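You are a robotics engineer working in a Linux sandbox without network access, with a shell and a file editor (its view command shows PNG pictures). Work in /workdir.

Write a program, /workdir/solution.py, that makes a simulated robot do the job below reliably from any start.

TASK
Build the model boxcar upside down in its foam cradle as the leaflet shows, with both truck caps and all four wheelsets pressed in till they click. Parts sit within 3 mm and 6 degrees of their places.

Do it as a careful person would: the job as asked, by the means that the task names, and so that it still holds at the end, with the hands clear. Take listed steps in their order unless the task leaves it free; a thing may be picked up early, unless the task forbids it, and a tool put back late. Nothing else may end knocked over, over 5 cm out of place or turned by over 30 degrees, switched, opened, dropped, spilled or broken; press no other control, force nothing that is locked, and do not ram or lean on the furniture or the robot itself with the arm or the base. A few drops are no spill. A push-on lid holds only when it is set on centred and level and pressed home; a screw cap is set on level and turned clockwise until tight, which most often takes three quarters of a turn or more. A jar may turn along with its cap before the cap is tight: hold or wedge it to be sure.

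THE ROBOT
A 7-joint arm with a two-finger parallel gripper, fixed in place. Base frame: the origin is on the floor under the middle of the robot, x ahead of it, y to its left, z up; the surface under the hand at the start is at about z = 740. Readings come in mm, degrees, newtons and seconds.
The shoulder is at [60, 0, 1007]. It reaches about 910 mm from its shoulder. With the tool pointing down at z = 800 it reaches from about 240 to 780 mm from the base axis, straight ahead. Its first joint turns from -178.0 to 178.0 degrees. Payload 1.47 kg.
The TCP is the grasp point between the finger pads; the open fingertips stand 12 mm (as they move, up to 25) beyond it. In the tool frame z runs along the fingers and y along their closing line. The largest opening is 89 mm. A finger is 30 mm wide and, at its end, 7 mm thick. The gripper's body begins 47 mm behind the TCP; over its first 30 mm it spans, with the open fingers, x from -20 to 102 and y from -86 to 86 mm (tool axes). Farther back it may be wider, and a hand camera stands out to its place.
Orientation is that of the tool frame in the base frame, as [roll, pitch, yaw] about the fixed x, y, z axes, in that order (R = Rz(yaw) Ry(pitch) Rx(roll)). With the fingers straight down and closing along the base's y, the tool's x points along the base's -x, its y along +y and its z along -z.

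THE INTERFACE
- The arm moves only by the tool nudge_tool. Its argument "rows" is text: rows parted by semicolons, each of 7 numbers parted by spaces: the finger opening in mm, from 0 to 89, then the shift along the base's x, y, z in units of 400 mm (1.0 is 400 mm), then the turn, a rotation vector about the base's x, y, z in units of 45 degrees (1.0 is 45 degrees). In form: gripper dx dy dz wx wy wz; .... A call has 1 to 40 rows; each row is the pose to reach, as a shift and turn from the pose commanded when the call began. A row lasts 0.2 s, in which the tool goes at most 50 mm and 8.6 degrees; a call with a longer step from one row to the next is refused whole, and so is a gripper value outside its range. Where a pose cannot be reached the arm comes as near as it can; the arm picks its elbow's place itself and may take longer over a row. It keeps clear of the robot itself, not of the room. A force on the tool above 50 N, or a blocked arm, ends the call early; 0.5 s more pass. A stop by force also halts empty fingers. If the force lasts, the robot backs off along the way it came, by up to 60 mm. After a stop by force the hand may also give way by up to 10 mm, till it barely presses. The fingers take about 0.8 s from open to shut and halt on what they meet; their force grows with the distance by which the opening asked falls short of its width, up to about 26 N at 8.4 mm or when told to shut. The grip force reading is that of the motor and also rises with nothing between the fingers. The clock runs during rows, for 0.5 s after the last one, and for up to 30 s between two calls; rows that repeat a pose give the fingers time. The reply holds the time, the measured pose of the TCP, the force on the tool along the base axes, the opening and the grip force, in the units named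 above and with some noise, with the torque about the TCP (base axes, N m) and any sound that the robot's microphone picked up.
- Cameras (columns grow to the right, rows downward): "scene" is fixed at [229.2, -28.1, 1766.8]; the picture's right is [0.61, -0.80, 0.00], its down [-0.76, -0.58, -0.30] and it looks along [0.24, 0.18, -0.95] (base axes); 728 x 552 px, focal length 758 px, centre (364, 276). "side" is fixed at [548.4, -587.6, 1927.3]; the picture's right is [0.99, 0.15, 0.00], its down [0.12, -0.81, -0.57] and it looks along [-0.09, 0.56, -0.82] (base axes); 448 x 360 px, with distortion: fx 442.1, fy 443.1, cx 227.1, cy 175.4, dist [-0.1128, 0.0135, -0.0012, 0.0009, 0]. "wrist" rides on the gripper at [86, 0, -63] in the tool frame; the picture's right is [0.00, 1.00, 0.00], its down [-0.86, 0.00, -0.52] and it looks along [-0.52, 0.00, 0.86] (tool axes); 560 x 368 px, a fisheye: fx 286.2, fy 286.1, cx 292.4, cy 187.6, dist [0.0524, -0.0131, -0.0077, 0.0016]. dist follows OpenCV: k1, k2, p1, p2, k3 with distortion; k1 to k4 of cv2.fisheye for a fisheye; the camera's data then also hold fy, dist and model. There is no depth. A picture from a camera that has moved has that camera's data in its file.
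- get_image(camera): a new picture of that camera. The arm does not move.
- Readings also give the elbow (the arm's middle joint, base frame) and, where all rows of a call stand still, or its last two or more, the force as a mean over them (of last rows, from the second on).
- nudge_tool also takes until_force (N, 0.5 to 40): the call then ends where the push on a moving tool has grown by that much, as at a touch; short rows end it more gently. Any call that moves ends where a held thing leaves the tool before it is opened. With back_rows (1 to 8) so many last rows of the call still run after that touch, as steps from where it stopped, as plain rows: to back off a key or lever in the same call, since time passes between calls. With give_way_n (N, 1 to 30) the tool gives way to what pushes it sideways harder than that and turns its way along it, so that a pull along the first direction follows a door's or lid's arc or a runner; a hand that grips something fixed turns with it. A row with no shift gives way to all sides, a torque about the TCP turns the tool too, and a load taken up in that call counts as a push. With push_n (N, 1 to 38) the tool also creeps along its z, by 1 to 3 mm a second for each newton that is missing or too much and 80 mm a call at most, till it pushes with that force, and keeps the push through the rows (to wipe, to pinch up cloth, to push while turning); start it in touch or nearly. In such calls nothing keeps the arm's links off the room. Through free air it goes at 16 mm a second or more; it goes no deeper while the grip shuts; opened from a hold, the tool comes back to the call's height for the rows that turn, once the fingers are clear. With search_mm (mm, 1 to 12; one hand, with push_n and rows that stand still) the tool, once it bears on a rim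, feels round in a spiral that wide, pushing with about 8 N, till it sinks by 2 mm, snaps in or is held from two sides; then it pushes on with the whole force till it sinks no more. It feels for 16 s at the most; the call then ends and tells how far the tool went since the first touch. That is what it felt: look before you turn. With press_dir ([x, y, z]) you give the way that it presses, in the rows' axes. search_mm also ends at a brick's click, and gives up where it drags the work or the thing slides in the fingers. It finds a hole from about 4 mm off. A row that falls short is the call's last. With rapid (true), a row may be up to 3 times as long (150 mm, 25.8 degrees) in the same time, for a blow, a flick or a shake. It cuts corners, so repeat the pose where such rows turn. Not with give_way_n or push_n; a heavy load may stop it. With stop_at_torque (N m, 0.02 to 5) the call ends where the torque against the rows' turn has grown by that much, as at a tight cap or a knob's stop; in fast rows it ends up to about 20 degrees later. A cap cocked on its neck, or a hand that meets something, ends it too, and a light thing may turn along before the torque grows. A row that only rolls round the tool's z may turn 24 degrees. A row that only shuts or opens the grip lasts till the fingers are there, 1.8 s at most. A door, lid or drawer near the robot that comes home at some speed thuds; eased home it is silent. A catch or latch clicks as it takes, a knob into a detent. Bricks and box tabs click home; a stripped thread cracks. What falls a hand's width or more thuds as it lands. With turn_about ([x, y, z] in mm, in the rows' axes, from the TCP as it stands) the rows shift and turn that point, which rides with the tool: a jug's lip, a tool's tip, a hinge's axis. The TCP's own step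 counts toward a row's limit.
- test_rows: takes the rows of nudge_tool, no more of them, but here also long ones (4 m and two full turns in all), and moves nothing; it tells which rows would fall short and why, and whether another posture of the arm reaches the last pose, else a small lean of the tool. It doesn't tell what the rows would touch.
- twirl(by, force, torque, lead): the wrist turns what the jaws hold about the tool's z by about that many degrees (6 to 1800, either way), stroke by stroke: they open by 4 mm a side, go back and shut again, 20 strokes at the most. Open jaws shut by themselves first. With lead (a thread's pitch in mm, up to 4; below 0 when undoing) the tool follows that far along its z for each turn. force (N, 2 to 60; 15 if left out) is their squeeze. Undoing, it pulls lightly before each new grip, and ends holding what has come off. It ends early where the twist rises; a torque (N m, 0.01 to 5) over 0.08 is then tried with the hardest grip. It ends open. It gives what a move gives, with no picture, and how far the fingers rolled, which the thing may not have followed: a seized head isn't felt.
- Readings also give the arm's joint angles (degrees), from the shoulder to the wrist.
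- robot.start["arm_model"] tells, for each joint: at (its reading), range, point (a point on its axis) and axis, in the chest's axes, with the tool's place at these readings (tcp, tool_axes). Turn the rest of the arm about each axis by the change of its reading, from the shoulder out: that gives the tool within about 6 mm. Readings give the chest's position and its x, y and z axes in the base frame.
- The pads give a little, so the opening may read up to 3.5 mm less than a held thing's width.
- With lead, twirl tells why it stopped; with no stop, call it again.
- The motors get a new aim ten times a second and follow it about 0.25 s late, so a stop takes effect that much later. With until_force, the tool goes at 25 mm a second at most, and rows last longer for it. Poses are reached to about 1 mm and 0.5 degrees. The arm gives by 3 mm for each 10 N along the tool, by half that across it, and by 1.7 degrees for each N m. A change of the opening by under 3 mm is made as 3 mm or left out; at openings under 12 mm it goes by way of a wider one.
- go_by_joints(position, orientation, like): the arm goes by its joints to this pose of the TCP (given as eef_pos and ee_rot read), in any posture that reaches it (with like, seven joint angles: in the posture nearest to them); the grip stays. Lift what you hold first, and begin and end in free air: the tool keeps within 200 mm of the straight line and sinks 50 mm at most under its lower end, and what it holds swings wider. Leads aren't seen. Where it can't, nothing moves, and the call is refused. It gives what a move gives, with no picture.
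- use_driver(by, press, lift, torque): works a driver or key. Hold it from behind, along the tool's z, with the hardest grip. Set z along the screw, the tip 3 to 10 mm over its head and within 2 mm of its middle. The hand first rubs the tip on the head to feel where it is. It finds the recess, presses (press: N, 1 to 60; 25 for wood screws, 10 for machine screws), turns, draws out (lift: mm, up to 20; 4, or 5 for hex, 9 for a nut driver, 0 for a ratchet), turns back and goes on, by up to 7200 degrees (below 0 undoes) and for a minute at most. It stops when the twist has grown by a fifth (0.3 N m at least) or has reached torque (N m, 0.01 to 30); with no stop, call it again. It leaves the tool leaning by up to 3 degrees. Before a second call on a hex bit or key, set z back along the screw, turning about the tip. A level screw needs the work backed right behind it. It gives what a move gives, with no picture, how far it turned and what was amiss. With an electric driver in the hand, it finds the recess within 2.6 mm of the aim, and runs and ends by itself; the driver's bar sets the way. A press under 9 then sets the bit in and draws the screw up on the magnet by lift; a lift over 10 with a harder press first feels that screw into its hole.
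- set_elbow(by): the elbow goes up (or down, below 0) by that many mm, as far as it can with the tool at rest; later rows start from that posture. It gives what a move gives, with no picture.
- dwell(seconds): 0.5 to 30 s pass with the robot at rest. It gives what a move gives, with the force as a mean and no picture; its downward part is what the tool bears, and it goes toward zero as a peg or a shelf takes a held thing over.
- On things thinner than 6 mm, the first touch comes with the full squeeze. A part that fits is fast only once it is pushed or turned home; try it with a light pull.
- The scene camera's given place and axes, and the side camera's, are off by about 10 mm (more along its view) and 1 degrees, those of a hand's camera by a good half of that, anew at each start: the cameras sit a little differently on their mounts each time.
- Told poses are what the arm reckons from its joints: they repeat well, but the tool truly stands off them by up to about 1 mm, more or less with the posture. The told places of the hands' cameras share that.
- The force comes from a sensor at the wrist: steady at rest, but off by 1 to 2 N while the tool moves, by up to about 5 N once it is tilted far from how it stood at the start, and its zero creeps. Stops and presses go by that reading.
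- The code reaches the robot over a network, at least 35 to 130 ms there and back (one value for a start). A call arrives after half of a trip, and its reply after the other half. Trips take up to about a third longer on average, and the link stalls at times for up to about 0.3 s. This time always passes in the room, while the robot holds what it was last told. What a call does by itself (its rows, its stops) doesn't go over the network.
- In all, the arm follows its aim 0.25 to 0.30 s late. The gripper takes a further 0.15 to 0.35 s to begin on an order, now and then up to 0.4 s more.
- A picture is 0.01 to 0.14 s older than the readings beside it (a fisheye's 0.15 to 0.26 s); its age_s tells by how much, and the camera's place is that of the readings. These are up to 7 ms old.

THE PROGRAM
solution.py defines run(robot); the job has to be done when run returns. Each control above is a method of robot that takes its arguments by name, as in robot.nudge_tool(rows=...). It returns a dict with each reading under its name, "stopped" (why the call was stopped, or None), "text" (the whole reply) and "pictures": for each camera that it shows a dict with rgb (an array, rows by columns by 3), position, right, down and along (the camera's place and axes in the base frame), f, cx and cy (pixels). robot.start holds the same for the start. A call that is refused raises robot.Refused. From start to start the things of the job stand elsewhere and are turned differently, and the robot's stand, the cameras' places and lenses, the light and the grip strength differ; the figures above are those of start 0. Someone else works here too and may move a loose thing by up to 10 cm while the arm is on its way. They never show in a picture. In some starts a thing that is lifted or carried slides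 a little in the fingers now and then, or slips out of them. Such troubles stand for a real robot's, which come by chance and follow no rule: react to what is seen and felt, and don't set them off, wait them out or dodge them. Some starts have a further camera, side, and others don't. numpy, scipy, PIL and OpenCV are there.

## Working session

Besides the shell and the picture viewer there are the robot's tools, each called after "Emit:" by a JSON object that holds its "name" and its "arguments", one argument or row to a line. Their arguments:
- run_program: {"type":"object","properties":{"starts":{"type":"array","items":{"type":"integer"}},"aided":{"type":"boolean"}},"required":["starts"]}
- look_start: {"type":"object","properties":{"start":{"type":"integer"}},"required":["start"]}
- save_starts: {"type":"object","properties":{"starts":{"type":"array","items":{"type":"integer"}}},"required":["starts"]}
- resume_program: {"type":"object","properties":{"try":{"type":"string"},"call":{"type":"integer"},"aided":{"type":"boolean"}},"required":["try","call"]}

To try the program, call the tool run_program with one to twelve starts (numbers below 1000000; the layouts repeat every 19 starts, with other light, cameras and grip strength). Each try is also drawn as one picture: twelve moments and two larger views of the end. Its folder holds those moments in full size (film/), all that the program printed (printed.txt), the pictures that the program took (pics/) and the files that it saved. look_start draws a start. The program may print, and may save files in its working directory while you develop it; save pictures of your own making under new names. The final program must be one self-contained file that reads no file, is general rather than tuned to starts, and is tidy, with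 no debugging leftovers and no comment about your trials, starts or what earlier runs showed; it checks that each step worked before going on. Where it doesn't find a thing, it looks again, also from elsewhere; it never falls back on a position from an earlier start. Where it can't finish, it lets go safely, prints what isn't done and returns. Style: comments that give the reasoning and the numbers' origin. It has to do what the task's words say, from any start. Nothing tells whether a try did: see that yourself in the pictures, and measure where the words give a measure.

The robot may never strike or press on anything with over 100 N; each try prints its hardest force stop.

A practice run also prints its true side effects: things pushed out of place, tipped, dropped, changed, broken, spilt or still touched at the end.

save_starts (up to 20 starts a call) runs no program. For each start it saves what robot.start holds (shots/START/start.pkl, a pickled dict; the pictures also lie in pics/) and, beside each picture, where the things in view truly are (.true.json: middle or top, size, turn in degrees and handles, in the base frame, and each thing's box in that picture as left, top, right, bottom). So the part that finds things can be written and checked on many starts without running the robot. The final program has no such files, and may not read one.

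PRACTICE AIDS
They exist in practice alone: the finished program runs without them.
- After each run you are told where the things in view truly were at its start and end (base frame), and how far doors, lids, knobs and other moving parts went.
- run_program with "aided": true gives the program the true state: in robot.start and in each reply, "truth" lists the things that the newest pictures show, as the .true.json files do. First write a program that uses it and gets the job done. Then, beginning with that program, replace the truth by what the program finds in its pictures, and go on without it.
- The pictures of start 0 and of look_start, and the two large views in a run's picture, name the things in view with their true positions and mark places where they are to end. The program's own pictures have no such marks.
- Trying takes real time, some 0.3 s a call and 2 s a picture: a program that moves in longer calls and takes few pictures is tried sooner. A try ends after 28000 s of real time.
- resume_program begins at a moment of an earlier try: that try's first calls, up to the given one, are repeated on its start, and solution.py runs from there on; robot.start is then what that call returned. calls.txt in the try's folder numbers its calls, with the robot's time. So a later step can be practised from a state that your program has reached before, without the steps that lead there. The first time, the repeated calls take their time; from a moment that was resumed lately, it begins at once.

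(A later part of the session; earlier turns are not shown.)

Emit:
{"name": "run_program", "arguments": {
  "starts": [203,204,212,213,214,215]
}}

```text
start 203: the program ran to its end; ended at 7261 s after 3053 calls; force stops 1, the hardest at 62 N; side effects: none; picture: runs/023_start203/film.png
truly, at the start (base frame, mm): steel weight middle [161.0, 480.0, 744.0], turned 58.0 degrees; underframe middle [301.0, 279.0, 746.0], turned -35.0 degrees; knuckle coupler middle [341.0, 345.0, 745.0], turned 122.0 degrees; truck frame middle [745.0, 206.0, 748.0], turned 105.0 degrees; knuckle coupler middle [82.0, 492.0, 745.0], turned -76.0 degrees; truck frame middle [628.0, 233.0, 748.0], turned 134.0 degrees; truck cap middle [191.0, 389.0, 745.0], turned -39.0 degrees; wheelset middle [455.0, 71.0, 750.0], turned 48.0 degrees; wheelset middle [539.0, 211.0, 750.0], turned -19.0 degrees; truck cap middle [208.0, 703.0, 745.0], turned -19.0 degrees; wheelset middle [596.0, 20.0, 750.0], turned -48.0 degrees; wheelset middle [647.0, 64.0, 750.0], turned -61.0 degrees; boxcar leaflet middle [489.0, 475.0, 885.0], turned -45.0 degrees; boxcar body middle [389.0, 375.0, 785.0], turned -45.0 degrees; wheelset holder middle [488.0, 120.0, 743.0], turned -45.0 degrees
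truly, at the end (base frame, mm): steel weight middle [390.0, 375.0, 808.0], turned 135.0 degrees; underframe middle [390.0, 375.0, 810.0], turned 135.0 degrees; knuckle coupler middle [460.0, 305.0, 813.0], turned -46.0 degrees; truck frame middle [447.0, 319.0, 819.0], turned -47.0 degrees; knuckle coupler middle [321.0, 445.0, 813.0], turned 134.0 degrees; truck frame middle [333.0, 432.0, 819.0], turned -44.0 degrees; truck cap middle [333.0, 432.0, 822.0], turned 119.0 degrees; wheelset middle [96.0, 145.0, 56.0], turned 149.0 degrees; wheelset middle [346.0, 419.0, 822.0], turned 136.0 degrees; truck cap middle [447.0, 319.0, 822.0], turned -149.0 degrees; wheelset middle [320.0, 444.0, 822.0], turned -44.0 degrees; wheelset middle [434.0, 332.0, 822.0], turned 133.0 degrees; boxcar body middle [390.0, 375.0, 785.0], turned -45.0 degrees; boxcar leaflet middle [489.0, 475.0, 885.0], turned -45.0 degrees; wheelset holder middle [488.0, 120.0, 743.0], turned -45.0 degrees
LOST underframe 89
UPSET truck cap 90
LOST truck cap 328
LOST truck cap 421
LOST wheelset 528
LOST wheelset 976
Stopped: the wheelset at the right end would not go home.
Not done: wheelset at the right end.
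cpu 3208 calls 3053 pics 860

start 204: the program ran to its end; ended at 1160 s after 606 calls; force stops 0; side effects: none; picture: runs/023_start204/film.png
truly, at the start (base frame, mm): steel weight middle [456.0, 463.0, 744.0], turned 71.0 degrees; underframe middle [459.0, 45.0, 746.0], turned -43.0 degrees; knuckle coupler middle [440.0, 323.0, 745.0], turned 61.0 degrees; truck frame middle [698.0, 67.0, 748.0], turned 100.0 degrees; knuckle coupler middle [256.0, 340.0, 745.0], turned 131.0 degrees; truck frame middle [800.0, 7.0, 748.0], turned -21.0 degrees; truck cap middle [328.0, 302.0, 745.0], turned 56.0 degrees; wheelset middle [541.0, 79.0, 750.0], turned -130.0 degrees; wheelset middle [827.0, -79.0, 750.0], turned -158.0 degrees; truck cap middle [393.0, 475.0, 745.0], turned 121.0 degrees; wheelset middle [419.0, 203.0, 750.0], turned 47.0 degrees; wheelset middle [695.0, -149.0, 750.0], turned 7.0 degrees; boxcar body middle [566.0, 198.0, 785.0], turned -45.0 degrees; boxcar leaflet middle [666.0, 298.0, 885.0], turned -45.0 degrees
truly, at the end (base frame, mm): steel weight middle [567.0, 199.0, 808.0], turned -45.0 degrees; underframe middle [567.0, 199.0, 810.0], turned 135.0 degrees; knuckle coupler middle [636.0, 129.0, 813.0], turned -45.0 degrees; truck frame middle [510.0, 255.0, 819.0], turned -46.0 degrees; knuckle coupler middle [497.0, 268.0, 813.0], turned 135.0 degrees; truck frame middle [623.0, 142.0, 819.0], turned -43.0 degrees; truck cap middle [623.0, 142.0, 822.0], turned 124.0 degrees; wheelset middle [498.0, 268.0, 822.0], turned 134.0 degrees; wheelset middle [610.0, 154.0, 822.0], turned 137.0 degrees; truck cap middle [510.0, 255.0, 822.0], turned -160.0 degrees; wheelset middle [636.0, 130.0, 822.0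], turned -43.0 degrees; wheelset middle [523.0, 242.0, 822.0], turned 134.0 degrees; boxcar leaflet middle [666.0, 298.0, 885.0], turned -45.0 degrees; boxcar body middle [567.0, 198.0, 785.0], turned -45.0 degrees; wheelset holder middle [665.0, -56.0, 743.0], turned -45.0 degrees
UPSET truck frame 90
LOST truck frame 176
LOST truck frame 202
LOST truck cap 303
LOST wheelset 558
The boxcar is built.
cpu 185 calls 606 pics 101

start 212: the program ran to its end; ended at 1688 s after 835 calls; force stops 0; side effects: none; picture: runs/023_start212/film.png
truly, at the start (base frame, mm): steel weight middle [416.0, 544.0, 744.0], turned -109.0 degrees; underframe middle [422.0, 193.0, 746.0], turned 138.0 degrees; knuckle coupler middle [317.0, 438.0, 745.0], turned 170.0 degrees; truck frame middle [557.0, 177.0, 748.0], turned 132.0 degrees; knuckle coupler middle [434.0, 295.0, 745.0], turned 97.0 degrees; truck frame middle [739.0, 75.0, 748.0], turned -105.0 degrees; truck cap middle [194.0, 471.0, 745.0], turned 114.0 degrees; wheelset middle [655.0, -80.0, 750.0], turned 140.0 degrees; wheelset middle [786.0, 197.0, 750.0], turned -39.0 degrees; truck cap middle [392.0, 455.0, 745.0], turned -31.0 degrees; wheelset middle [745.0, -36.0, 750.0], turned 68.0 degrees; wheelset middle [880.0, 111.0, 750.0], turned 32.0 degrees; boxcar body middle [530.0, 304.0, 785.0], turned -45.0 degrees; wheelset holder middle [629.0, 50.0, 743.0], turned -45.0 degrees
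truly, at the end (base frame, mm): steel weight middle [530.0, 303.0, 808.0], turned -45.0 degrees; underframe middle [530.0, 303.0, 810.0], turned -45.0 degrees; knuckle coupler middle [460.0, 372.0, 813.0], turned 135.0 degrees; truck frame middle [587.0, 246.0, 819.0], turned 136.0 degrees; knuckle coupler middle [600.0, 233.0, 813.0], turned -44.0 degrees; truck frame middle [474.0, 359.0, 819.0], turned -137.0 degrees; truck cap middle [587.0, 246.0, 822.0], turned 92.0 degrees; wheelset middle [461.0, 346.0, 822.0], turned -135.0 degrees; wheelset middle [786.0, 197.0, 750.0], turned -39.0 degrees; truck cap middle [474.0, 359.0, 822.0], turned 6.0 degrees; wheelset middle [474.0, 376.0, 825.0], turned -106.0 degrees; wheelset middle [408.0, 427.0, 751.0], turned 137.0 degrees; boxcar leaflet middle [629.0, 396.0, 885.0], turned -45.0 degrees; boxcar body middle [530.0, 303.0, 785.0], turned -45.0 degrees; wheelset holder middle [629.0, 50.0, 743.0], turned -45.0 degrees
LOST steel weight 77
UPSET coupler 90
LOST coupler 194
LOST coupler 267
LOST wheelset 589
LOST wheelset 606
Stopped: the truck frame at the left end stands askew.
Not done: wheelset at the left end, wheelset at the right end, wheelset at the right end.
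cpu 311 calls 835 pics 139

start 213: the program ran to its end; ended at 2762 s after 1241 calls; force stops 0; side effects: bx coupler0 on the floor; bx body broken; picture: runs/023_start213/film.png
truly, at the start (base frame, mm): steel weight middle [240.0, 423.0, 744.0], turned -42.0 degrees; underframe middle [375.0, 251.0, 746.0], turned -52.0 degrees; knuckle coupler middle [347.0, 184.0, 745.0], turned 148.0 degrees; truck frame middle [759.0, -90.0, 748.0], turned 43.0 degrees; knuckle coupler middle [362.0, 391.0, 745.0], turned 115.0 degrees; truck frame middle [547.0, -43.0, 748.0], turned -149.0 degrees; truck cap middle [282.0, 462.0, 745.0], turned -96.0 degrees; wheelset middle [509.0, 98.0, 750.0], turned 77.0 degrees; wheelset middle [485.0, 31.0, 750.0], turned 77.0 degrees; truck cap middle [374.0, 487.0, 745.0], turned -47.0 degrees; wheelset middle [716.0, -155.0, 750.0], turned 125.0 degrees; wheelset middle [789.0, 121.0, 750.0], turned -173.0 degrees; wheelset holder middle [629.0, -21.0, 743.0], turned -45.0 degrees
truly, at the end (base frame, mm): steel weight middle [382.0, 258.0, 780.0], turned 38.0 degrees; underframe middle [383.0, 254.0, 783.0], turned 35.0 degrees; knuckle coupler middle [32.0, -574.0, 7.0], turned -50.0 degrees; truck frame middle [479.0, 290.0, 765.0], turned 137.0 degrees; knuckle coupler middle [592.0, 189.0, 758.0], turned 156.0 degrees; truck frame middle [496.0, 264.0, 756.0], turned 137.0 degrees; truck cap middle [282.0, 462.0, 745.0], turned -96.0 degrees; wheelset middle [509.0, 98.0, 750.0], turned 77.0 degrees; wheelset middle [485.0, 31.0, 750.0], turned 77.0 degrees; truck cap middle [374.0, 487.0, 745.0], turned -47.0 degrees; wheelset middle [716.0, -155.0, 750.0], turned 125.0 degrees; wheelset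 middle [789.0, 121.0, 750.0], turned -173.0 degrees; boxcar leaflet middle [631.0, 334.0, 885.0], turned -45.0 degrees; wheelset holder middle [629.0, -21.0, 743.0], turned -45.0 degrees
LOST coupler 111
LOST coupler 192
UPSET truck frame 90
LOST truck frame 266
Stopped: no loose truck frame was found.
Not done: truck frame at the left end, truck frame at the right end, truck cap at the left end, truck cap at the right end, wheelset at the left end, wheelset at the left end, wheelset at the right end, wheelset at the right end.
cpu 1147 calls 1241 pics 344

start 214: the program ran to its end; ended at 1890 s after 1046 calls; force stops 4, the hardest at 71 N; side effects: bx cap0 on the floor; picture: runs/023_start214/film.png
truly, at the start (base frame, mm): steel weight middle [597.0, 409.0, 744.0], turned -87.0 degrees; underframe middle [372.0, 210.0, 746.0], turned 78.0 degrees; knuckle coupler middle [425.0, 54.0, 745.0], turned 131.0 degrees; truck frame middle [635.0, -291.0, 748.0], turned 101.0 degrees; knuckle coupler middle [457.0, 135.0, 745.0], turned -121.0 degrees; truck frame middle [534.0, -162.0, 748.0], turned 113.0 degrees; truck cap middle [419.0, 368.0, 745.0], turned -22.0 degrees; wheelset middle [421.0, -154.0, 752.0], turned -102.0 degrees; wheelset middle [368.0, -64.0, 750.0], turned 39.0 degrees; truck cap middle [405.0, 430.0, 745.0], turned 174.0 degrees; wheelset middle [519.0, -283.0, 750.0], turned 98.0 degrees; wheelset middle [668.0, -201.0, 750.0], turned 44.0 degrees; wheelset holder middle [438.0, -157.0, 743.0], turned -89.0 degrees; medium stone pier middle [520.0, -355.0, 782.0], turned -90.0 degrees; stone abutment middle [450.0, -365.0, 770.0], turned -90.0 degrees; tall stone pier middle [590.0, -355.0, 790.0],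 turned -90.0 degrees
truly, at the end (base frame, mm): steel weight middle [541.0, 91.0, 808.0], turned 90.0 degrees; underframe middle [541.0, 90.0, 810.0], turned 90.0 degrees; knuckle coupler middle [541.0, 189.0, 813.0], turned 90.0 degrees; truck frame middle [541.0, 170.0, 819.0], turned -89.0 degrees; knuckle coupler middle [541.0, -9.0, 813.0], turned -90.0 degrees; truck frame middle [541.0, 10.0, 819.0], turned -90.0 degrees; wheelset middle [421.0, -154.0, 752.0], turned -102.0 degrees; wheelset middle [368.0, -64.0, 750.0], turned 39.0 degrees; truck cap middle [541.0, 170.0, 822.0], turned 62.0 degrees; wheelset middle [519.0, -283.0, 750.0], turned 98.0 degrees; wheelset middle [668.0, -201.0, 750.0], turned 44.0 degrees; boxcar body middle [541.0, 90.0, 785.0], turned -90.0 degrees; boxcar leaflet middle [664.0, 62.0, 885.0], turned -89.0 degrees; wheelset holder middle [438.0, -157.0, 743.0], turned -89.0 degrees
LOST coupler 245
UPSET truck frame 180
LOST truck frame 351
LOST truck frame 383
LOST truck cap 533
LOST truck cap 700
Stopped: no loose truck cap was found.
Not done: truck cap at the right end, wheelset at the left end, wheelset at the left end, wheelset at the right end, wheelset at the right end.
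cpu 452 calls 1046 pics 220

start 215: the program ran to its end; ended at 597 s after 253 calls; force stops 1, the hardest at 50 N; side effects: bx weight on the floor; picture: runs/023_start215/film.png
truly, at the start (base frame, mm): steel weight middle [296.0, 554.0, 744.0], turned -89.0 degrees; underframe middle [274.0, 225.0, 746.0], turned 136.0 degrees; knuckle coupler middle [322.0, 262.0, 745.0], turned -51.0 degrees; truck frame middle [697.0, -10.0, 748.0], turned -45.0 degrees; knuckle coupler middle [235.0, 422.0, 745.0], turned -156.0 degrees; truck frame middle [556.0, 138.0, 748.0], turned 168.0 degrees; truck cap middle [154.0, 474.0, 745.0], turned -157.0 degrees; wheelset middle [686.0, 107.0, 750.0], turned 0.0 degrees; wheelset middle [595.0, -19.0, 750.0], turned 111.0 degrees; truck cap middle [386.0, 61.0, 745.0], turned 55.0 degrees; wheelset middle [482.0, -40.0, 750.0], turned 107.0 degrees; wheelset middle [416.0, 118.0, 752.0], turned -129.0 degrees; hinge middle [112.0, 729.0, 1101.0], turned -37.0 degrees; boxcar body middle [424.0, 269.0, 785.0], turned -45.0 degrees
truly, at the end (base frame, mm): steel weight middle [-455.0, 237.0, 4.0], turned 52.0 degrees; underframe middle [274.0, 225.0, 746.0], turned 136.0 degrees; knuckle coupler middle [322.0, 262.0, 745.0], turned -51.0 degrees; truck frame middle [697.0, -10.0, 748.0], turned -45.0 degrees; knuckle coupler middle [235.0, 422.0, 745.0], turned -156.0 degrees; truck frame middle [556.0, 138.0, 748.0], turned 168.0 degrees; truck cap middle [154.0, 474.0, 745.0], turned -157.0 degrees; wheelset middle [686.0, 107.0, 750.0], turned 0.0 degrees; wheelset middle [595.0, -19.0, 750.0], turned 111.0 degrees; truck cap middle [386.0, 61.0, 745.0], turned 55.0 degrees; wheelset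 middle [482.0, -40.0, 750.0], turned 107.0 degrees; wheelset middle [416.0, 118.0, 752.0], turned -129.0 degrees; boxcar leaflet middle [519.0, 355.0, 885.0], turned -49.0 degrees; boxcar body middle [424.0, 269.0, 785.0], turned -45.0 degrees; wheelset holder middle [477.0, 65.0, 743.0], turned -45.0 degrees; tall stone pier middle [774.0, -10.0, 790.0], turned -45.0 degrees
UPSET steel weight 90
LOST steel weight 66
Stopped: no loose steel weight was found.
Not done: steel weight, underframe, coupler at the left end, coupler at the right end, truck frame at the left end, truck frame at the right end, truck cap at the left end, truck cap at the right end, wheelset at the left end, wheelset at the left end, wheelset at the right end, wheelset at the right end.
cpu 268 calls 253 pics 69
```

```bash
cd /workdir; for s in 213 215; do echo == $s; grep -v -E "^[0-9]+ (off|measure|down|shut)" runs/023_start$s/dev.txt | head -48 | cut -c1-170; done
```

```text
== 213
38 things [('underfr', 0.8), ('wheelse', 0.75), ('truck f', 0.71), ('truck f', 0.67), ('steel w', 0.69), ('coupler', 0.72), ('wheelse', 0.71), ('wheelse', 0.69), ('wheels
41 approach steel weight w22 turn 0 tilt 0 slide 0 skew 0 moved [-2.64  2.96  0.   -0.    0.   -3.55] agree 0.11 True
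46 approach steel weight w22 turn 180 tilt 0 slide 0 skew 0 moved [ 1.01  0.6   0.42 -0.   -0.    0.02] agree 0.73 True
62 sunk steel weight 1.12
69 check steel weight slack [ 0.43  0.22  0.01 -0.05] body 0.88 truck [] [ 0.    0.26  1.07 -0.05  0.07  0.21] 0.96
73 approach underframe w30 turn 0 tilt 0 slide 0 skew 0 moved [-1.09 -0.04  0.32  0.    0.   -0.06] agree 0.83 True
92 sunk underframe -0.08
98 check underframe slack [ 0.29  0.1   0.1  -0.04] body 0.85 truck [] [ 0.23  0.15 -0.41  0.3   0.07 -0.1 ] 0.85
102 approach coupler w12 turn 180 tilt 0 slide 0 skew 0 moved [ 1.12 -0.83  0.42  0.   -0.   -0.56] agree 0.93 True
111 LOST coupler [-130.45  -85.19   97.06]
115 search coupler [-129.77  -84.71] [0.72]
125 examine coupler [ -91. -139.    5.] -> [ -91. -139.    4.] askew 170 [0.65, 0.31] 0.87
129 approach coupler pinch w12 tilt -33 incline 2 cost 202 rel 183
137 set down [228.64 -19.04  25.77] lean 63 -> 90 False 0.6 12.2
150 examine coupler [210.   1.  27.] -> [238. -30.   6.] flat 0 [0.61, 0.6] 0.87
153 approach coupler w12 turn 180 tilt 0 slide 0 skew 0 moved [-0.22  0.05 -0.32  0.    0.    0.09] agree 0.93 True
166 sunk coupler at the left end 1.37
172 check coupler at the left end slack [-0.31 -0.1  -0.04 -0.07] body 0.96 truck [] [ 0.55 -0.26  0.63 -0.01  0.7  -0.24] 0.9
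182 examine coupler [-231.   -7.    5.] -> [-231.   -7.    6.] flat 0 [0.64, 0.63] 0.85
185 approach coupler w12 turn 180 tilt 0 slide 0 skew 0 moved [ 0.08 -0.01 -0.61  0.    0.    0.01] agree 0.92 True
192 LOST coupler [-250.11 -137.33   72.36]
196 search coupler [-249.87 -136.45] [0.84]
207 examine coupler [-197.  -68.    5.] -> [-197.  -68.    6.] flat 0 [0.65, 0.64] 0.86
211 approach coupler w12 turn 180 tilt 0 slide 0 skew 0 moved [ 0.13 -0.08 -0.51 -0.    0.    0.03] agree 0.95 True
229 sunk coupler at the right end 1.75
236 check coupler at the right end slack [-0.18  0.1  -0.11 -0.04] body 0.92 truck [] [ 0.46 -0.18  1.06 -0.47  1.11 -0.29] 0.89
241 approach truck frame w48 turn 0 tilt 0 slide 0 skew 0 moved [-0.36 -0.69  0.04 -0.   -0.    0.44] agree 0.86 True
266 LOST truck frame [183.68   4.08  58.96]
271 search truck frame [184.29   3.72] [0.81]
280 examine truck frame [391. -68.   8.] -> [391. -67.   9.] flat 0 [0.52, 0.52] 0.87
284 approach truck frame w4 turn 0 tilt 0 slide -5 skew 0 moved [-0.61  0.02 -0.77 -0.   -0.    0.12] agree 0.85 True
292 set down [265.85  -6.82  31.75] lean 0 -> 0 True 0.2 4.2
298 approach truck frame w48 turn 0 tilt 0 slide 0 skew 0 moved [-0.78 -0.03  0.19 -0.   -0.    0.11] agree 0.83 True
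315 sunk truck frame at the left end -2.8
321 check truck frame at the left end slack [-0.48 -1.18  0.04  0.08] body 0.29 truck [] [-0.37  0.66 -0.86 -0.85  0.17 -3.68] 0.36
321 give up truck frame at the left end
331 examine truck frame [-80.  -0.  79.] -> [-76.  -1.  34.] askew 79 [0.14, 0.03] 0.0
341 examine truck frame [-76.  -1.  34.] -> [-84.  -2.  27.] askew 150 [0.1, 0.05] 0.0
344 search truck frame [-80.64   0.45] []
353 examine truck frame [-20.  14.  80.] -> [30. -2. 29.] askew 98 [0.13, 0.05] 0.0
362 examine truck frame [30. -2. 29.] -> [40. -2. 35.] askew 9 [0.15, 0.1] 0.0
371 examine truck frame [-131.  -67.    6.] -> [-127.  -78.   38.] askew 94 [-0.01, -0.25] 0.3
374 search truck frame [-60.57 -43.95] []
377 search truck frame [-61.31  46.2 ] []
380 search truck frame [191.14  95.49] []
389 examine truck frame [49. -4. 78.] -> [36. -8. 33.] askew 89 [0.16, 0.03] 0.0
398 examine truck frame [36. -8. 33.] -> [19.  4. 24.] askew 46 [0.16, 0.12] 0.0
401 search truck frame [-352.92 -245.93] []
== 215
38 things [('underfr', 0.75), ('wheelse', 0.63), ('steel w', 0.8), ('truck f', 0.72), ('coupler', 0.81), ('truck f', 0.62), ('coupler', 0.7), ('wheelse', 0.63), ('wheelse
43 approach steel weight w22 turn 180 tilt 0 slide -5 skew 0 moved [-0.04 -1.16  0.24 -0.   -0.   -0.49] agree 0.64 True
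66 LOST steel weight [-272.36   69.19   93.86]
70 search steel weight [-271.24   70.12] []
73 search steel weight [-29.06  62.3 ] []
76 search steel weight [-271.06   70.16] []
85 examine steel weight [-125.   34.   33.] -> [-120.   -4.   11.] askew 88 [0.03, -0.2] 0.64
88 search steel weight [-328.84 -103.2 ] []
98 examine steel weight [-123.  -36.   33.] -> [ -8. -31.  67.] askew 85 [0.09, -0.07] 0.21
101 search steel weight [-104.52  -73.45] []
104 search steel weight [-43.72  61.65] []
113 examine steel weight [184.   1.   6.] -> [151.  76.  69.] askew 63 [0.07, -0.2] 0.65
116 search steel weight [120.54 -57.51] []
125 examine steel weight [223.  83.   6.] -> [208.  66.  44.] askew 90 [0.16, -0.32] 0.48
134 examine steel weight [208.  66.  44.] -> [217. 125.  21.] askew 72 [0.11, -0.18] 0.42
143 examine steel weight [253. 140.   6.] -> [186.  80.  72.] askew 69 [0.06, -0.36] 0.54
146 search steel weight [256.28 123.06] []
155 examine steel weight [124.  29.  33.] -> [133.  92.  82.] askew 65 [0.08, -0.25] 0.36
164 examine steel weight [123. -28.  33.] -> [143.  76.  94.] askew 24 [0.09, -0.25] 0.24
167 search steel weight [ 286.04 -147.6 ] []
170 search steel weight [  61.02 -193.32] []
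174 search steel weight [367.15 105.03] []
183 examine steel weight [390.   5.   6.] -> [467. -38.  38.] askew 40 [0.0, -0.11] 0.29
187 search steel weight [ 420.08 -193.94] []
190 search steel weight [-271.78   68.99] []
201 examine steel weight [-122.   33.   30.] -> [-121.   -4.   17.] askew 85 [0.03, -0.21] 0.76
204 search steel weight [-208.34  -73.59] []
215 examine steel weight [-121.  -30.   30.] -> [-42. -25. 112.] askew 83 [0.04, -0.32] 0.31
218 search steel weight [-346.6  -64.9] []
221 search steel weight [-29.42 -88.2 ] []
231 examine steel weight [-155. -130.    6.] -> [-54. -48.  49.] askew 41 [0.08, -0.13] 0.23
235 search steel weight [136.4    2.43] []
244 examine steel weight [121. -29.  30.] -> [146.  83.  58.] askew 33 [0.09, -0.17] 0.16
247 search steel weight [-299.52 -132.38] []
250 search steel weight [-149.35 -192.12] []
```

View /workdir/runs/023_start213/film.png

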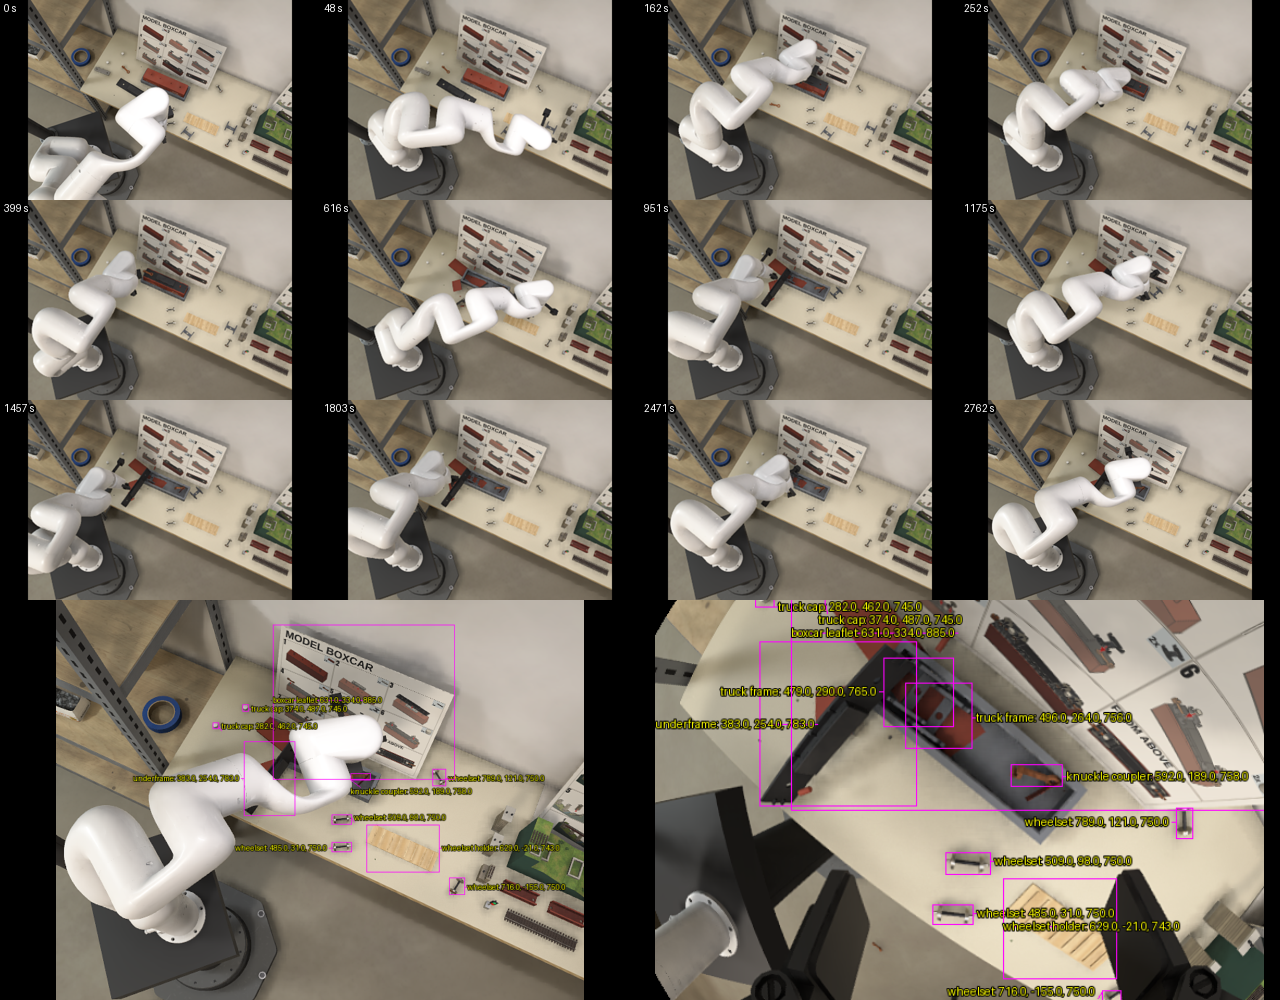

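```bash
cd /workdir && wc -l src/*.py && cat mk.sh && sed -n 290,330p runs/023_start213/calls.txt | cut -c1-260
```

```text
    97 src/a_geom.py
   155 src/b_shape.py
   137 src/c_parts.py
   217 src/d_fit.py
   118 src/e_room.py
   107 src/f_arm.py
   212 src/g_pilot.py
   276 src/h_find.py
   222 src/i_grasp.py
   203 src/i_stray.py
   104 src/j_survey.py
   488 src/k_build.py
    30 src/l_main.py
    28 src/x1.py
    38 src/x2.py
    41 src/x3.py
    31 src/xbase.py
     1 src/y0.py
    28 src/y1.py
    26 src/y2.py
    45 src/y3.py
    20 src/y4.py
    13 src/y5.py
     9 src/y6.py
    56 src/y7.py
    30 src/y8.py
    10 src/y_state.py
    28 src/z_log.py
  2770 total
#!/bin/bash
# usage: mk.sh main...   builds solution.py from the modules
cd /workdir
cat src/[a-l]_*.py $(for m in "$@"; do echo src/$m.py; done) > solution.py && python -m py_compile solution.py && wc -l solution.py
290 592.8 s test_rows
291 597.2 s nudge_tool
292 600.2 s nudge_tool
293 601.9 s nudge_tool
294 603.8 s nudge_tool
295 604.1 s test_rows
296 605.3 s nudge_tool
297 607.6 s nudge_tool
298 607.7 s get_image
299 615.0 s nudge_tool
300 616.4 s nudge_tool
301 620.6 s nudge_tool
302 622.5 s nudge_tool
303 624.1 s nudge_tool
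304 624.4 s test_rows
305 632.2 s nudge_tool
306 633.9 s nudge_tool
307 634.9 s nudge_tool
308 635.0 s get_image
309 637.0 s nudge_tool
310 638.0 s nudge_tool
311 638.1 s get_image
312 640.1 s nudge_tool
313 641.1 s nudge_tool
314 641.2 s get_image
315 646.2 s nudge_tool
316 647.9 s nudge_tool
317 649.7 s nudge_tool
318 649.9 s test_rows
319 651.1 s nudge_tool
320 652.8 s nudge_tool
321 653.0 s get_image
322 653.4 s test_rows
323 655.1 s nudge_tool
324 656.9 s nudge_tool
325 657.1 s get_image
326 657.2 s test_rows
327 661.1 s nudge_tool
328 661.2 s get_image
329 661.4 s test_rows
330 663.5 s nudge_tool
```

```bash
cd /workdir && cat runs/023_start213/printed.txt | cut -c1-220 | head -60; grep -n "" runs/023_start213/dev.txt | cut -c1-230 | sed -n 1,140p
```

```text
LOST coupler 111
LOST coupler 192
UPSET truck frame 90
LOST truck frame 266
Stopped: no loose truck frame was found.
Not done: truck frame at the left end, truck frame at the right end, truck cap at the left end, truck cap at the right end, wheelset at the left end, wheelset at the left end, wheelset at the right end, wheelset at the r
cpu 1147 calls 1241 pics 344
1:38 things [('underfr', 0.8), ('wheelse', 0.75), ('truck f', 0.71), ('truck f', 0.67), ('steel w', 0.69), ('coupler', 0.72), ('wheelse', 0.71), ('wheelse', 0.69), ('wheelse', 0.69), ('truck c', 0.88), ('coupler', 0.68), ('wheelse
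2:41 approach steel weight w22 turn 0 tilt 0 slide 0 skew 0 moved [-2.64  2.96  0.   -0.    0.   -3.55] agree 0.11 True
3:46 approach steel weight w22 turn 180 tilt 0 slide 0 skew 0 moved [ 1.01  0.6   0.42 -0.   -0.    0.02] agree 0.73 True
4:49 down False -0.52
5:50 shut 22.0 22
6:55 measure slack [ 0.4   0.22  0.05 -0.  ] body 0.92 truck [] hand [-0.07  0.18  1.4  -0.07 -0.2  -0.08] 0.84
7:55 off [-1.6  -0.35 22.04 -0.    0.37 -0.26]
8:58 measure slack [ 0.28  0.31  0.05 -0.05] body 0.91 truck [] hand [-0.06  0.18  1.53 -0.    0.1  -0.07] 0.88
9:58 off [ 1.44 -0.44  9.18 -0.14 -0.4   0.3 ]
10:61 measure slack [ 0.26  0.28  0.09 -0.04] body 0.91 truck [] hand [-0.04  0.18  1.49  0.03  0.06 -0.11] 0.9
11:61 off [ 0.2   0.03  9.72 -0.12 -0.34  0.25]
12:62 sunk steel weight 1.12
13:69 check steel weight slack [ 0.43  0.22  0.01 -0.05] body 0.88 truck [] [ 0.    0.26  1.07 -0.05  0.07  0.21] 0.96
14:73 approach underframe w30 turn 0 tilt 0 slide 0 skew 0 moved [-1.09 -0.04  0.32  0.    0.   -0.06] agree 0.83 True
15:76 down False 0.05
16:77 shut 30.0 30
17:82 measure slack [-0.25  0.97 -0.    0.06] body 0.78 truck [] hand [ 0.77 -0.04  0.94  0.57 -0.55  0.05] 0.75
18:82 off [-0.36 -1.54 34.83 -0.66 -0.68 -0.09]
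19:85 measure slack [ 0.12  0.06 -0.01 -0.  ] body 0.90 truck [] hand [ 0.29 -0.25  0.06  0.03 -0.14 -0.12] 0.78
20:85 off [-0.35  0.74 21.4   0.74  0.4  -0.19]
21:88 measure slack [-0.04 -0.2  -0.   -0.01] body 0.84 truck [] hand [ 0.28 -0.27  0.04  0.03 -0.15 -0.1 ] 0.78
22:88 off [ 0.47  0.35 21.6   0.08  0.16  0.36]
23:91 measure slack [-0.29 -0.47 -0.   -0.04] body 0.80 truck [] hand [ 0.31 -0.25  0.09  0.15 -0.16 -0.12] 0.78
24:91 off [ 0.32 -0.16 22.02 -0.13  0.14 -0.15]
25:92 sunk underframe -0.08
26:98 check underframe slack [ 0.29  0.1   0.1  -0.04] body 0.85 truck [] [ 0.23  0.15 -0.41  0.3   0.07 -0.1 ] 0.85
27:102 approach coupler w12 turn 180 tilt 0 slide 0 skew 0 moved [ 1.12 -0.83  0.42  0.   -0.   -0.56] agree 0.93 True
28:105 down False 0.02
29:106 shut 12.2 12
30:111 LOST coupler [-130.45  -85.19   97.06]
31:115 search coupler [-129.77  -84.71] [0.72]
32:125 examine coupler [ -91. -139.    5.] -> [ -91. -139.    4.] askew 170 [0.65, 0.31] 0.87
33:129 approach coupler pinch w12 tilt -33 incline 2 cost 202 rel 183
34:132 down False 0.61
35:133 shut 12.2 12.000000000000028
36:137 set down [228.64 -19.04  25.77] lean 63 -> 90 False 0.6 12.2
37:150 examine coupler [210.   1.  27.] -> [238. -30.   6.] flat 0 [0.61, 0.6] 0.87
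38:153 approach coupler w12 turn 180 tilt 0 slide 0 skew 0 moved [-0.22  0.05 -0.32  0.    0.    0.09] agree 0.93 True
39:156 down False 0.65
40:157 shut 12.2 12
41:162 measure slack [-0.42 -0.45 -0.02 -0.01] body 0.67 truck [] hand [ 0.07  0.52  0.94  0.03  0.9  -0.38] 0.89
42:162 off [ 0.37  0.52 31.   -0.54 -0.77 -0.1 ]
43:165 measure slack [-0.35 -0.03 -0.15 -0.02] body 0.96 truck [] hand [ 0.02  0.47  1.11 -0.08  1.1  -0.25] 0.89
44:165 off [ 0.36  0.09 18.97  0.21 -0.3   0.05]
45:166 sunk coupler at the left end 1.37
46:172 check coupler at the left end slack [-0.31 -0.1  -0.04 -0.07] body 0.96 truck [] [ 0.55 -0.26  0.63 -0.01  0.7  -0.24] 0.9
47:182 examine coupler [-231.   -7.    5.] -> [-231.   -7.    6.] flat 0 [0.64, 0.63] 0.85
48:185 approach coupler w12 turn 180 tilt 0 slide 0 skew 0 moved [ 0.08 -0.01 -0.61  0.    0.    0.01] agree 0.92 True
49:188 down False 0.21
50:189 shut 12.2 12
51:192 LOST coupler [-250.11 -137.33   72.36]
52:196 search coupler [-249.87 -136.45] [0.84]
53:207 examine coupler [-197.  -68.    5.] -> [-197.  -68.    6.] flat 0 [0.65, 0.64] 0.86
54:211 approach coupler w12 turn 180 tilt 0 slide 0 skew 0 moved [ 0.13 -0.08 -0.51 -0.    0.    0.03] agree 0.95 True
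55:214 down False 0.98
56:215 shut 12.2 12
57:222 measure slack [-0.59  0.09 -0.17 -0.01] body 0.92 truck [] hand [-1.34  0.27  1.24  0.12  1.33  0.05] 0.83
58:222 off [-0.82 -0.53 30.35  0.14 -1.46  0.03]
59:225 measure slack [-0.39  0.2  -0.17 -0.03] body 0.92 truck [] hand [-1.39  0.27  1.48  0.05  1.64  0.01] 0.81
60:225 off [ 0.74 -0.12 18.99 -0.   -0.26 -0.01]
61:228 measure slack [-0.44  0.25 -0.2  -0.01] body 0.92 truck [] hand [-1.43  0.27  1.6   0.04  1.73  0.03] 0.83
62:228 off [ 0.3   0.12 17.84  0.2   0.09 -0.  ]
63:229 sunk coupler at the right end 1.75
64:236 check coupler at the right end slack [-0.18  0.1  -0.11 -0.04] body 0.92 truck [] [ 0.46 -0.18  1.06 -0.47  1.11 -0.29] 0.89
65:241 approach truck frame w48 turn 0 tilt 0 slide 0 skew 0 moved [-0.36 -0.69  0.04 -0.   -0.    0.44] agree 0.86 True
66:244 down False 0.59
67:245 shut 47.9 48
68:266 LOST truck frame [183.68   4.08  58.96]
69:271 search truck frame [184.29   3.72] [0.81]
70:280 examine truck frame [391. -68.   8.] -> [391. -67.   9.] flat 0 [0.52, 0.52] 0.87
71:284 approach truck frame w4 turn 0 tilt 0 slide -5 skew 0 moved [-0.61  0.02 -0.77 -0.   -0.    0.12] agree 0.85 True
72:287 down False -0.07
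73:288 shut 4.2 4
74:292 set down [265.85  -6.82  31.75] lean 0 -> 0 True 0.2 4.2
75:298 approach truck frame w48 turn 0 tilt 0 slide 0 skew 0 moved [-0.78 -0.03  0.19 -0.   -0.    0.11] agree 0.83 True
76:301 down False 0.15
77:302 shut 47.9 48
78:308 measure slack [ 0.13 -0.86  0.11 -0.03] body 0.32 truck [] hand [ 0.6  -0.38 -1.3  -0.13 -0.85  0.07] 0.76
79:308 off [-0.58  0.8  25.39  0.19 -0.77  0.02]
80:311 measure slack [ 0.16 -0.63 -0.04  0.05] body 0.38 truck [] hand [ 0.16 -0.58 -1.75 -0.5  -0.55  0.27] 0.76
81:311 off [ 0.41 -0.62 14.74  0.36  0.26  0.13]
82:314 measure slack [ 0.03 -0.52 -0.04  0.07] body 0.37 truck [] hand [ 0.4  -0.42 -1.49 -0.29 -0.74  0.17] 0.76
83:314 off [ 0.34 -0.09 15.8  -0.06 -0.39  0.01]
84:315 sunk truck frame at the left end -2.8
85:321 check truck frame at the left end slack [-0.48 -1.18  0.04  0.08] body 0.29 truck [] [-0.37  0.66 -0.86 -0.85  0.17 -3.68] 0.36
86:321 give up truck frame at the left end
87:331 examine truck frame [-80.  -0.  79.] -> [-76.  -1.  34.] askew 79 [0.14, 0.03] 0.0
88:341 examine truck frame [-76.  -1.  34.] -> [-84.  -2.  27.] askew 150 [0.1, 0.05] 0.0
89:344 search truck frame [-80.64   0.45] []
90:353 examine truck frame [-20.  14.  80.] -> [30. -2. 29.] askew 98 [0.13, 0.05] 0.0
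91:362 examine truck frame [30. -2. 29.] -> [40. -2. 35.] askew 9 [0.15, 0.1] 0.0
92:371 examine truck frame [-131.  -67.    6.] -> [-127.  -78.   38.] askew 94 [-0.01, -0.25] 0.3
93:374 search truck frame [-60.57 -43.95] []
94:377 search truck frame [-61.31  46.2 ] []
95:380 search truck frame [191.14  95.49] []
96:389 examine truck frame [49. -4. 78.] -> [36. -8. 33.] askew 89 [0.16, 0.03] 0.0
97:398 examine truck frame [36. -8. 33.] -> [19.  4. 24.] askew 46 [0.16, 0.12] 0.0
98:401 search truck frame [-352.92 -245.93] []
99:405 search truck frame [-80.4    0.24] []
100:414 examine truck frame [-16.  -6.  78.] -> [26.  6. 18.] askew 36 [0.16, 0.11] 0.0
101:423 examine truck frame [26.  6. 18.] -> [38. -3. 46.] askew 19 [0.17, 0.09] 0.04
102:432 examine truck frame [-134.  -72.    6.] -> [-139.  -83.   46.] askew 52 [-0.01, -0.2] 0.37
103:435 search truck frame [-60.71 -43.81] []
104:438 search truck frame [-61.03  46.63] []
105:441 search truck frame [-247.6    47.44] []
106:450 examine truck frame [-117.  -15.   43.] -> [-77.   3.  24.] askew 28 [0.14, 0.08] 0.0
107:459 examine truck frame [-77.   3.  24.] -> [-81.  -2.  23.] askew 22 [0.1, 0.06] 0.0
108:468 examine truck frame [-117.   25.   61.] -> [-127.  -94.   43.] askew 95 [0.1, -0.16] 0.35
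109:471 search truck frame [135.02 -73.66] []
110:480 examine truck frame [38.  6. 78.] -> [44. -6. 29.] askew 106 [0.14, 0.06] 0.0
111:489 examine truck frame [44. -6. 29.] -> [40.  8. 28.] askew 68 [0.17, 0.1] 0.0
112:492 search truck frame [-255.81 -148.  ] []
113:502 examine truck frame [-84. -58.   6.] -> [-76.   4.  29.] askew 41 [0.13, 0.05] 0.0
114:511 examine truck frame [-76.   4.  29.] -> [25.  1. 31.] askew 42 [0.14, 0.06] 0.1
115:520 examine truck frame [ -96. -105.    6.] -> [-130.  -72.   39.] askew 68 [0.06, -0.21] 0.31
116:523 search truck frame [164.53  46.18] []
117:526 search truck frame [359.46 -43.49] []
118:535 examine truck frame [116. -21.  40.] -> [30. 18. 36.] askew 104 [0.14, 0.04] 0.0
119:544 examine truck frame [30. 18. 36.] -> [31. -5. 41.] askew 162 [0.17, 0.06] 0.06
120:553 examine truck frame [126.  14.  33.] -> [44. -5. 38.] askew 142 [0.12, 0.05] 0.18
121:562 examine truck frame [44. -5. 38.] -> [23.  3. 25.] askew 143 [0.16, 0.12] 0.0
122:565 search truck frame [321.1  105.62] []
123:575 examine truck frame [166.  34.   6.] -> [107.  -6.  40.] askew 87 [0.12, -0.13] 0.32
124:584 examine truck frame [107.  -6.  40.] -> [43. 18. 32.] askew 99 [0.12, 0.03] 0.0
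125:587 search truck frame [ 239.56 -208.26] []
126:590 search truck frame [-79.48   0.62] []
127:599 examine truck frame [-79.  12.  68.] -> [-76.  -1.  28.] askew 108 [0.07, 0.01] 0.0
128:602 search truck frame [ 14.18 -73.7 ] []
129:611 examine truck frame [ 10. -29.  65.] -> [20.  6. 24.] askew 124 [0.15, 0.09] 0.0
130:621 examine truck frame [20.  6. 24.] -> [40. -6. 42.] askew 24 [0.17, 0.05] 0.05
131:630 examine truck frame [ 52. -30.  65.] -> [11. 16. 29.] askew 83 [0.12, 0.03] 0.0
132:639 examine truck frame [11. 16. 29.] -> [28. -5. 40.] askew 158 [0.16, 0.05] 0.05
133:642 search truck frame [-195.01 -103.22] []
134:652 examine truck frame [-116.    8.   44.] -> [-125.  -78.   50.] askew 87 [0.12, -0.16] 0.4
135:662 examine truck frame [-125.  -78.   50.] -> [-139.  -83.   41.] askew 54 [0.08, -0.19] 0.4
136:671 examine truck frame [-107.  -29.   56.] -> [-77.   4.  25.] askew 25 [0.13, 0.05] 0.0
137:681 examine truck frame [-77.   4.  25.] -> [-81.  -2.  22.] askew 23 [0.11, 0.05] 0.0
138:685 search truck frame [-254.56   31.52] []
139:688 search truck frame [134.84  16.6 ] []
140:691 search truck frame [-303.16  153.88] []
```

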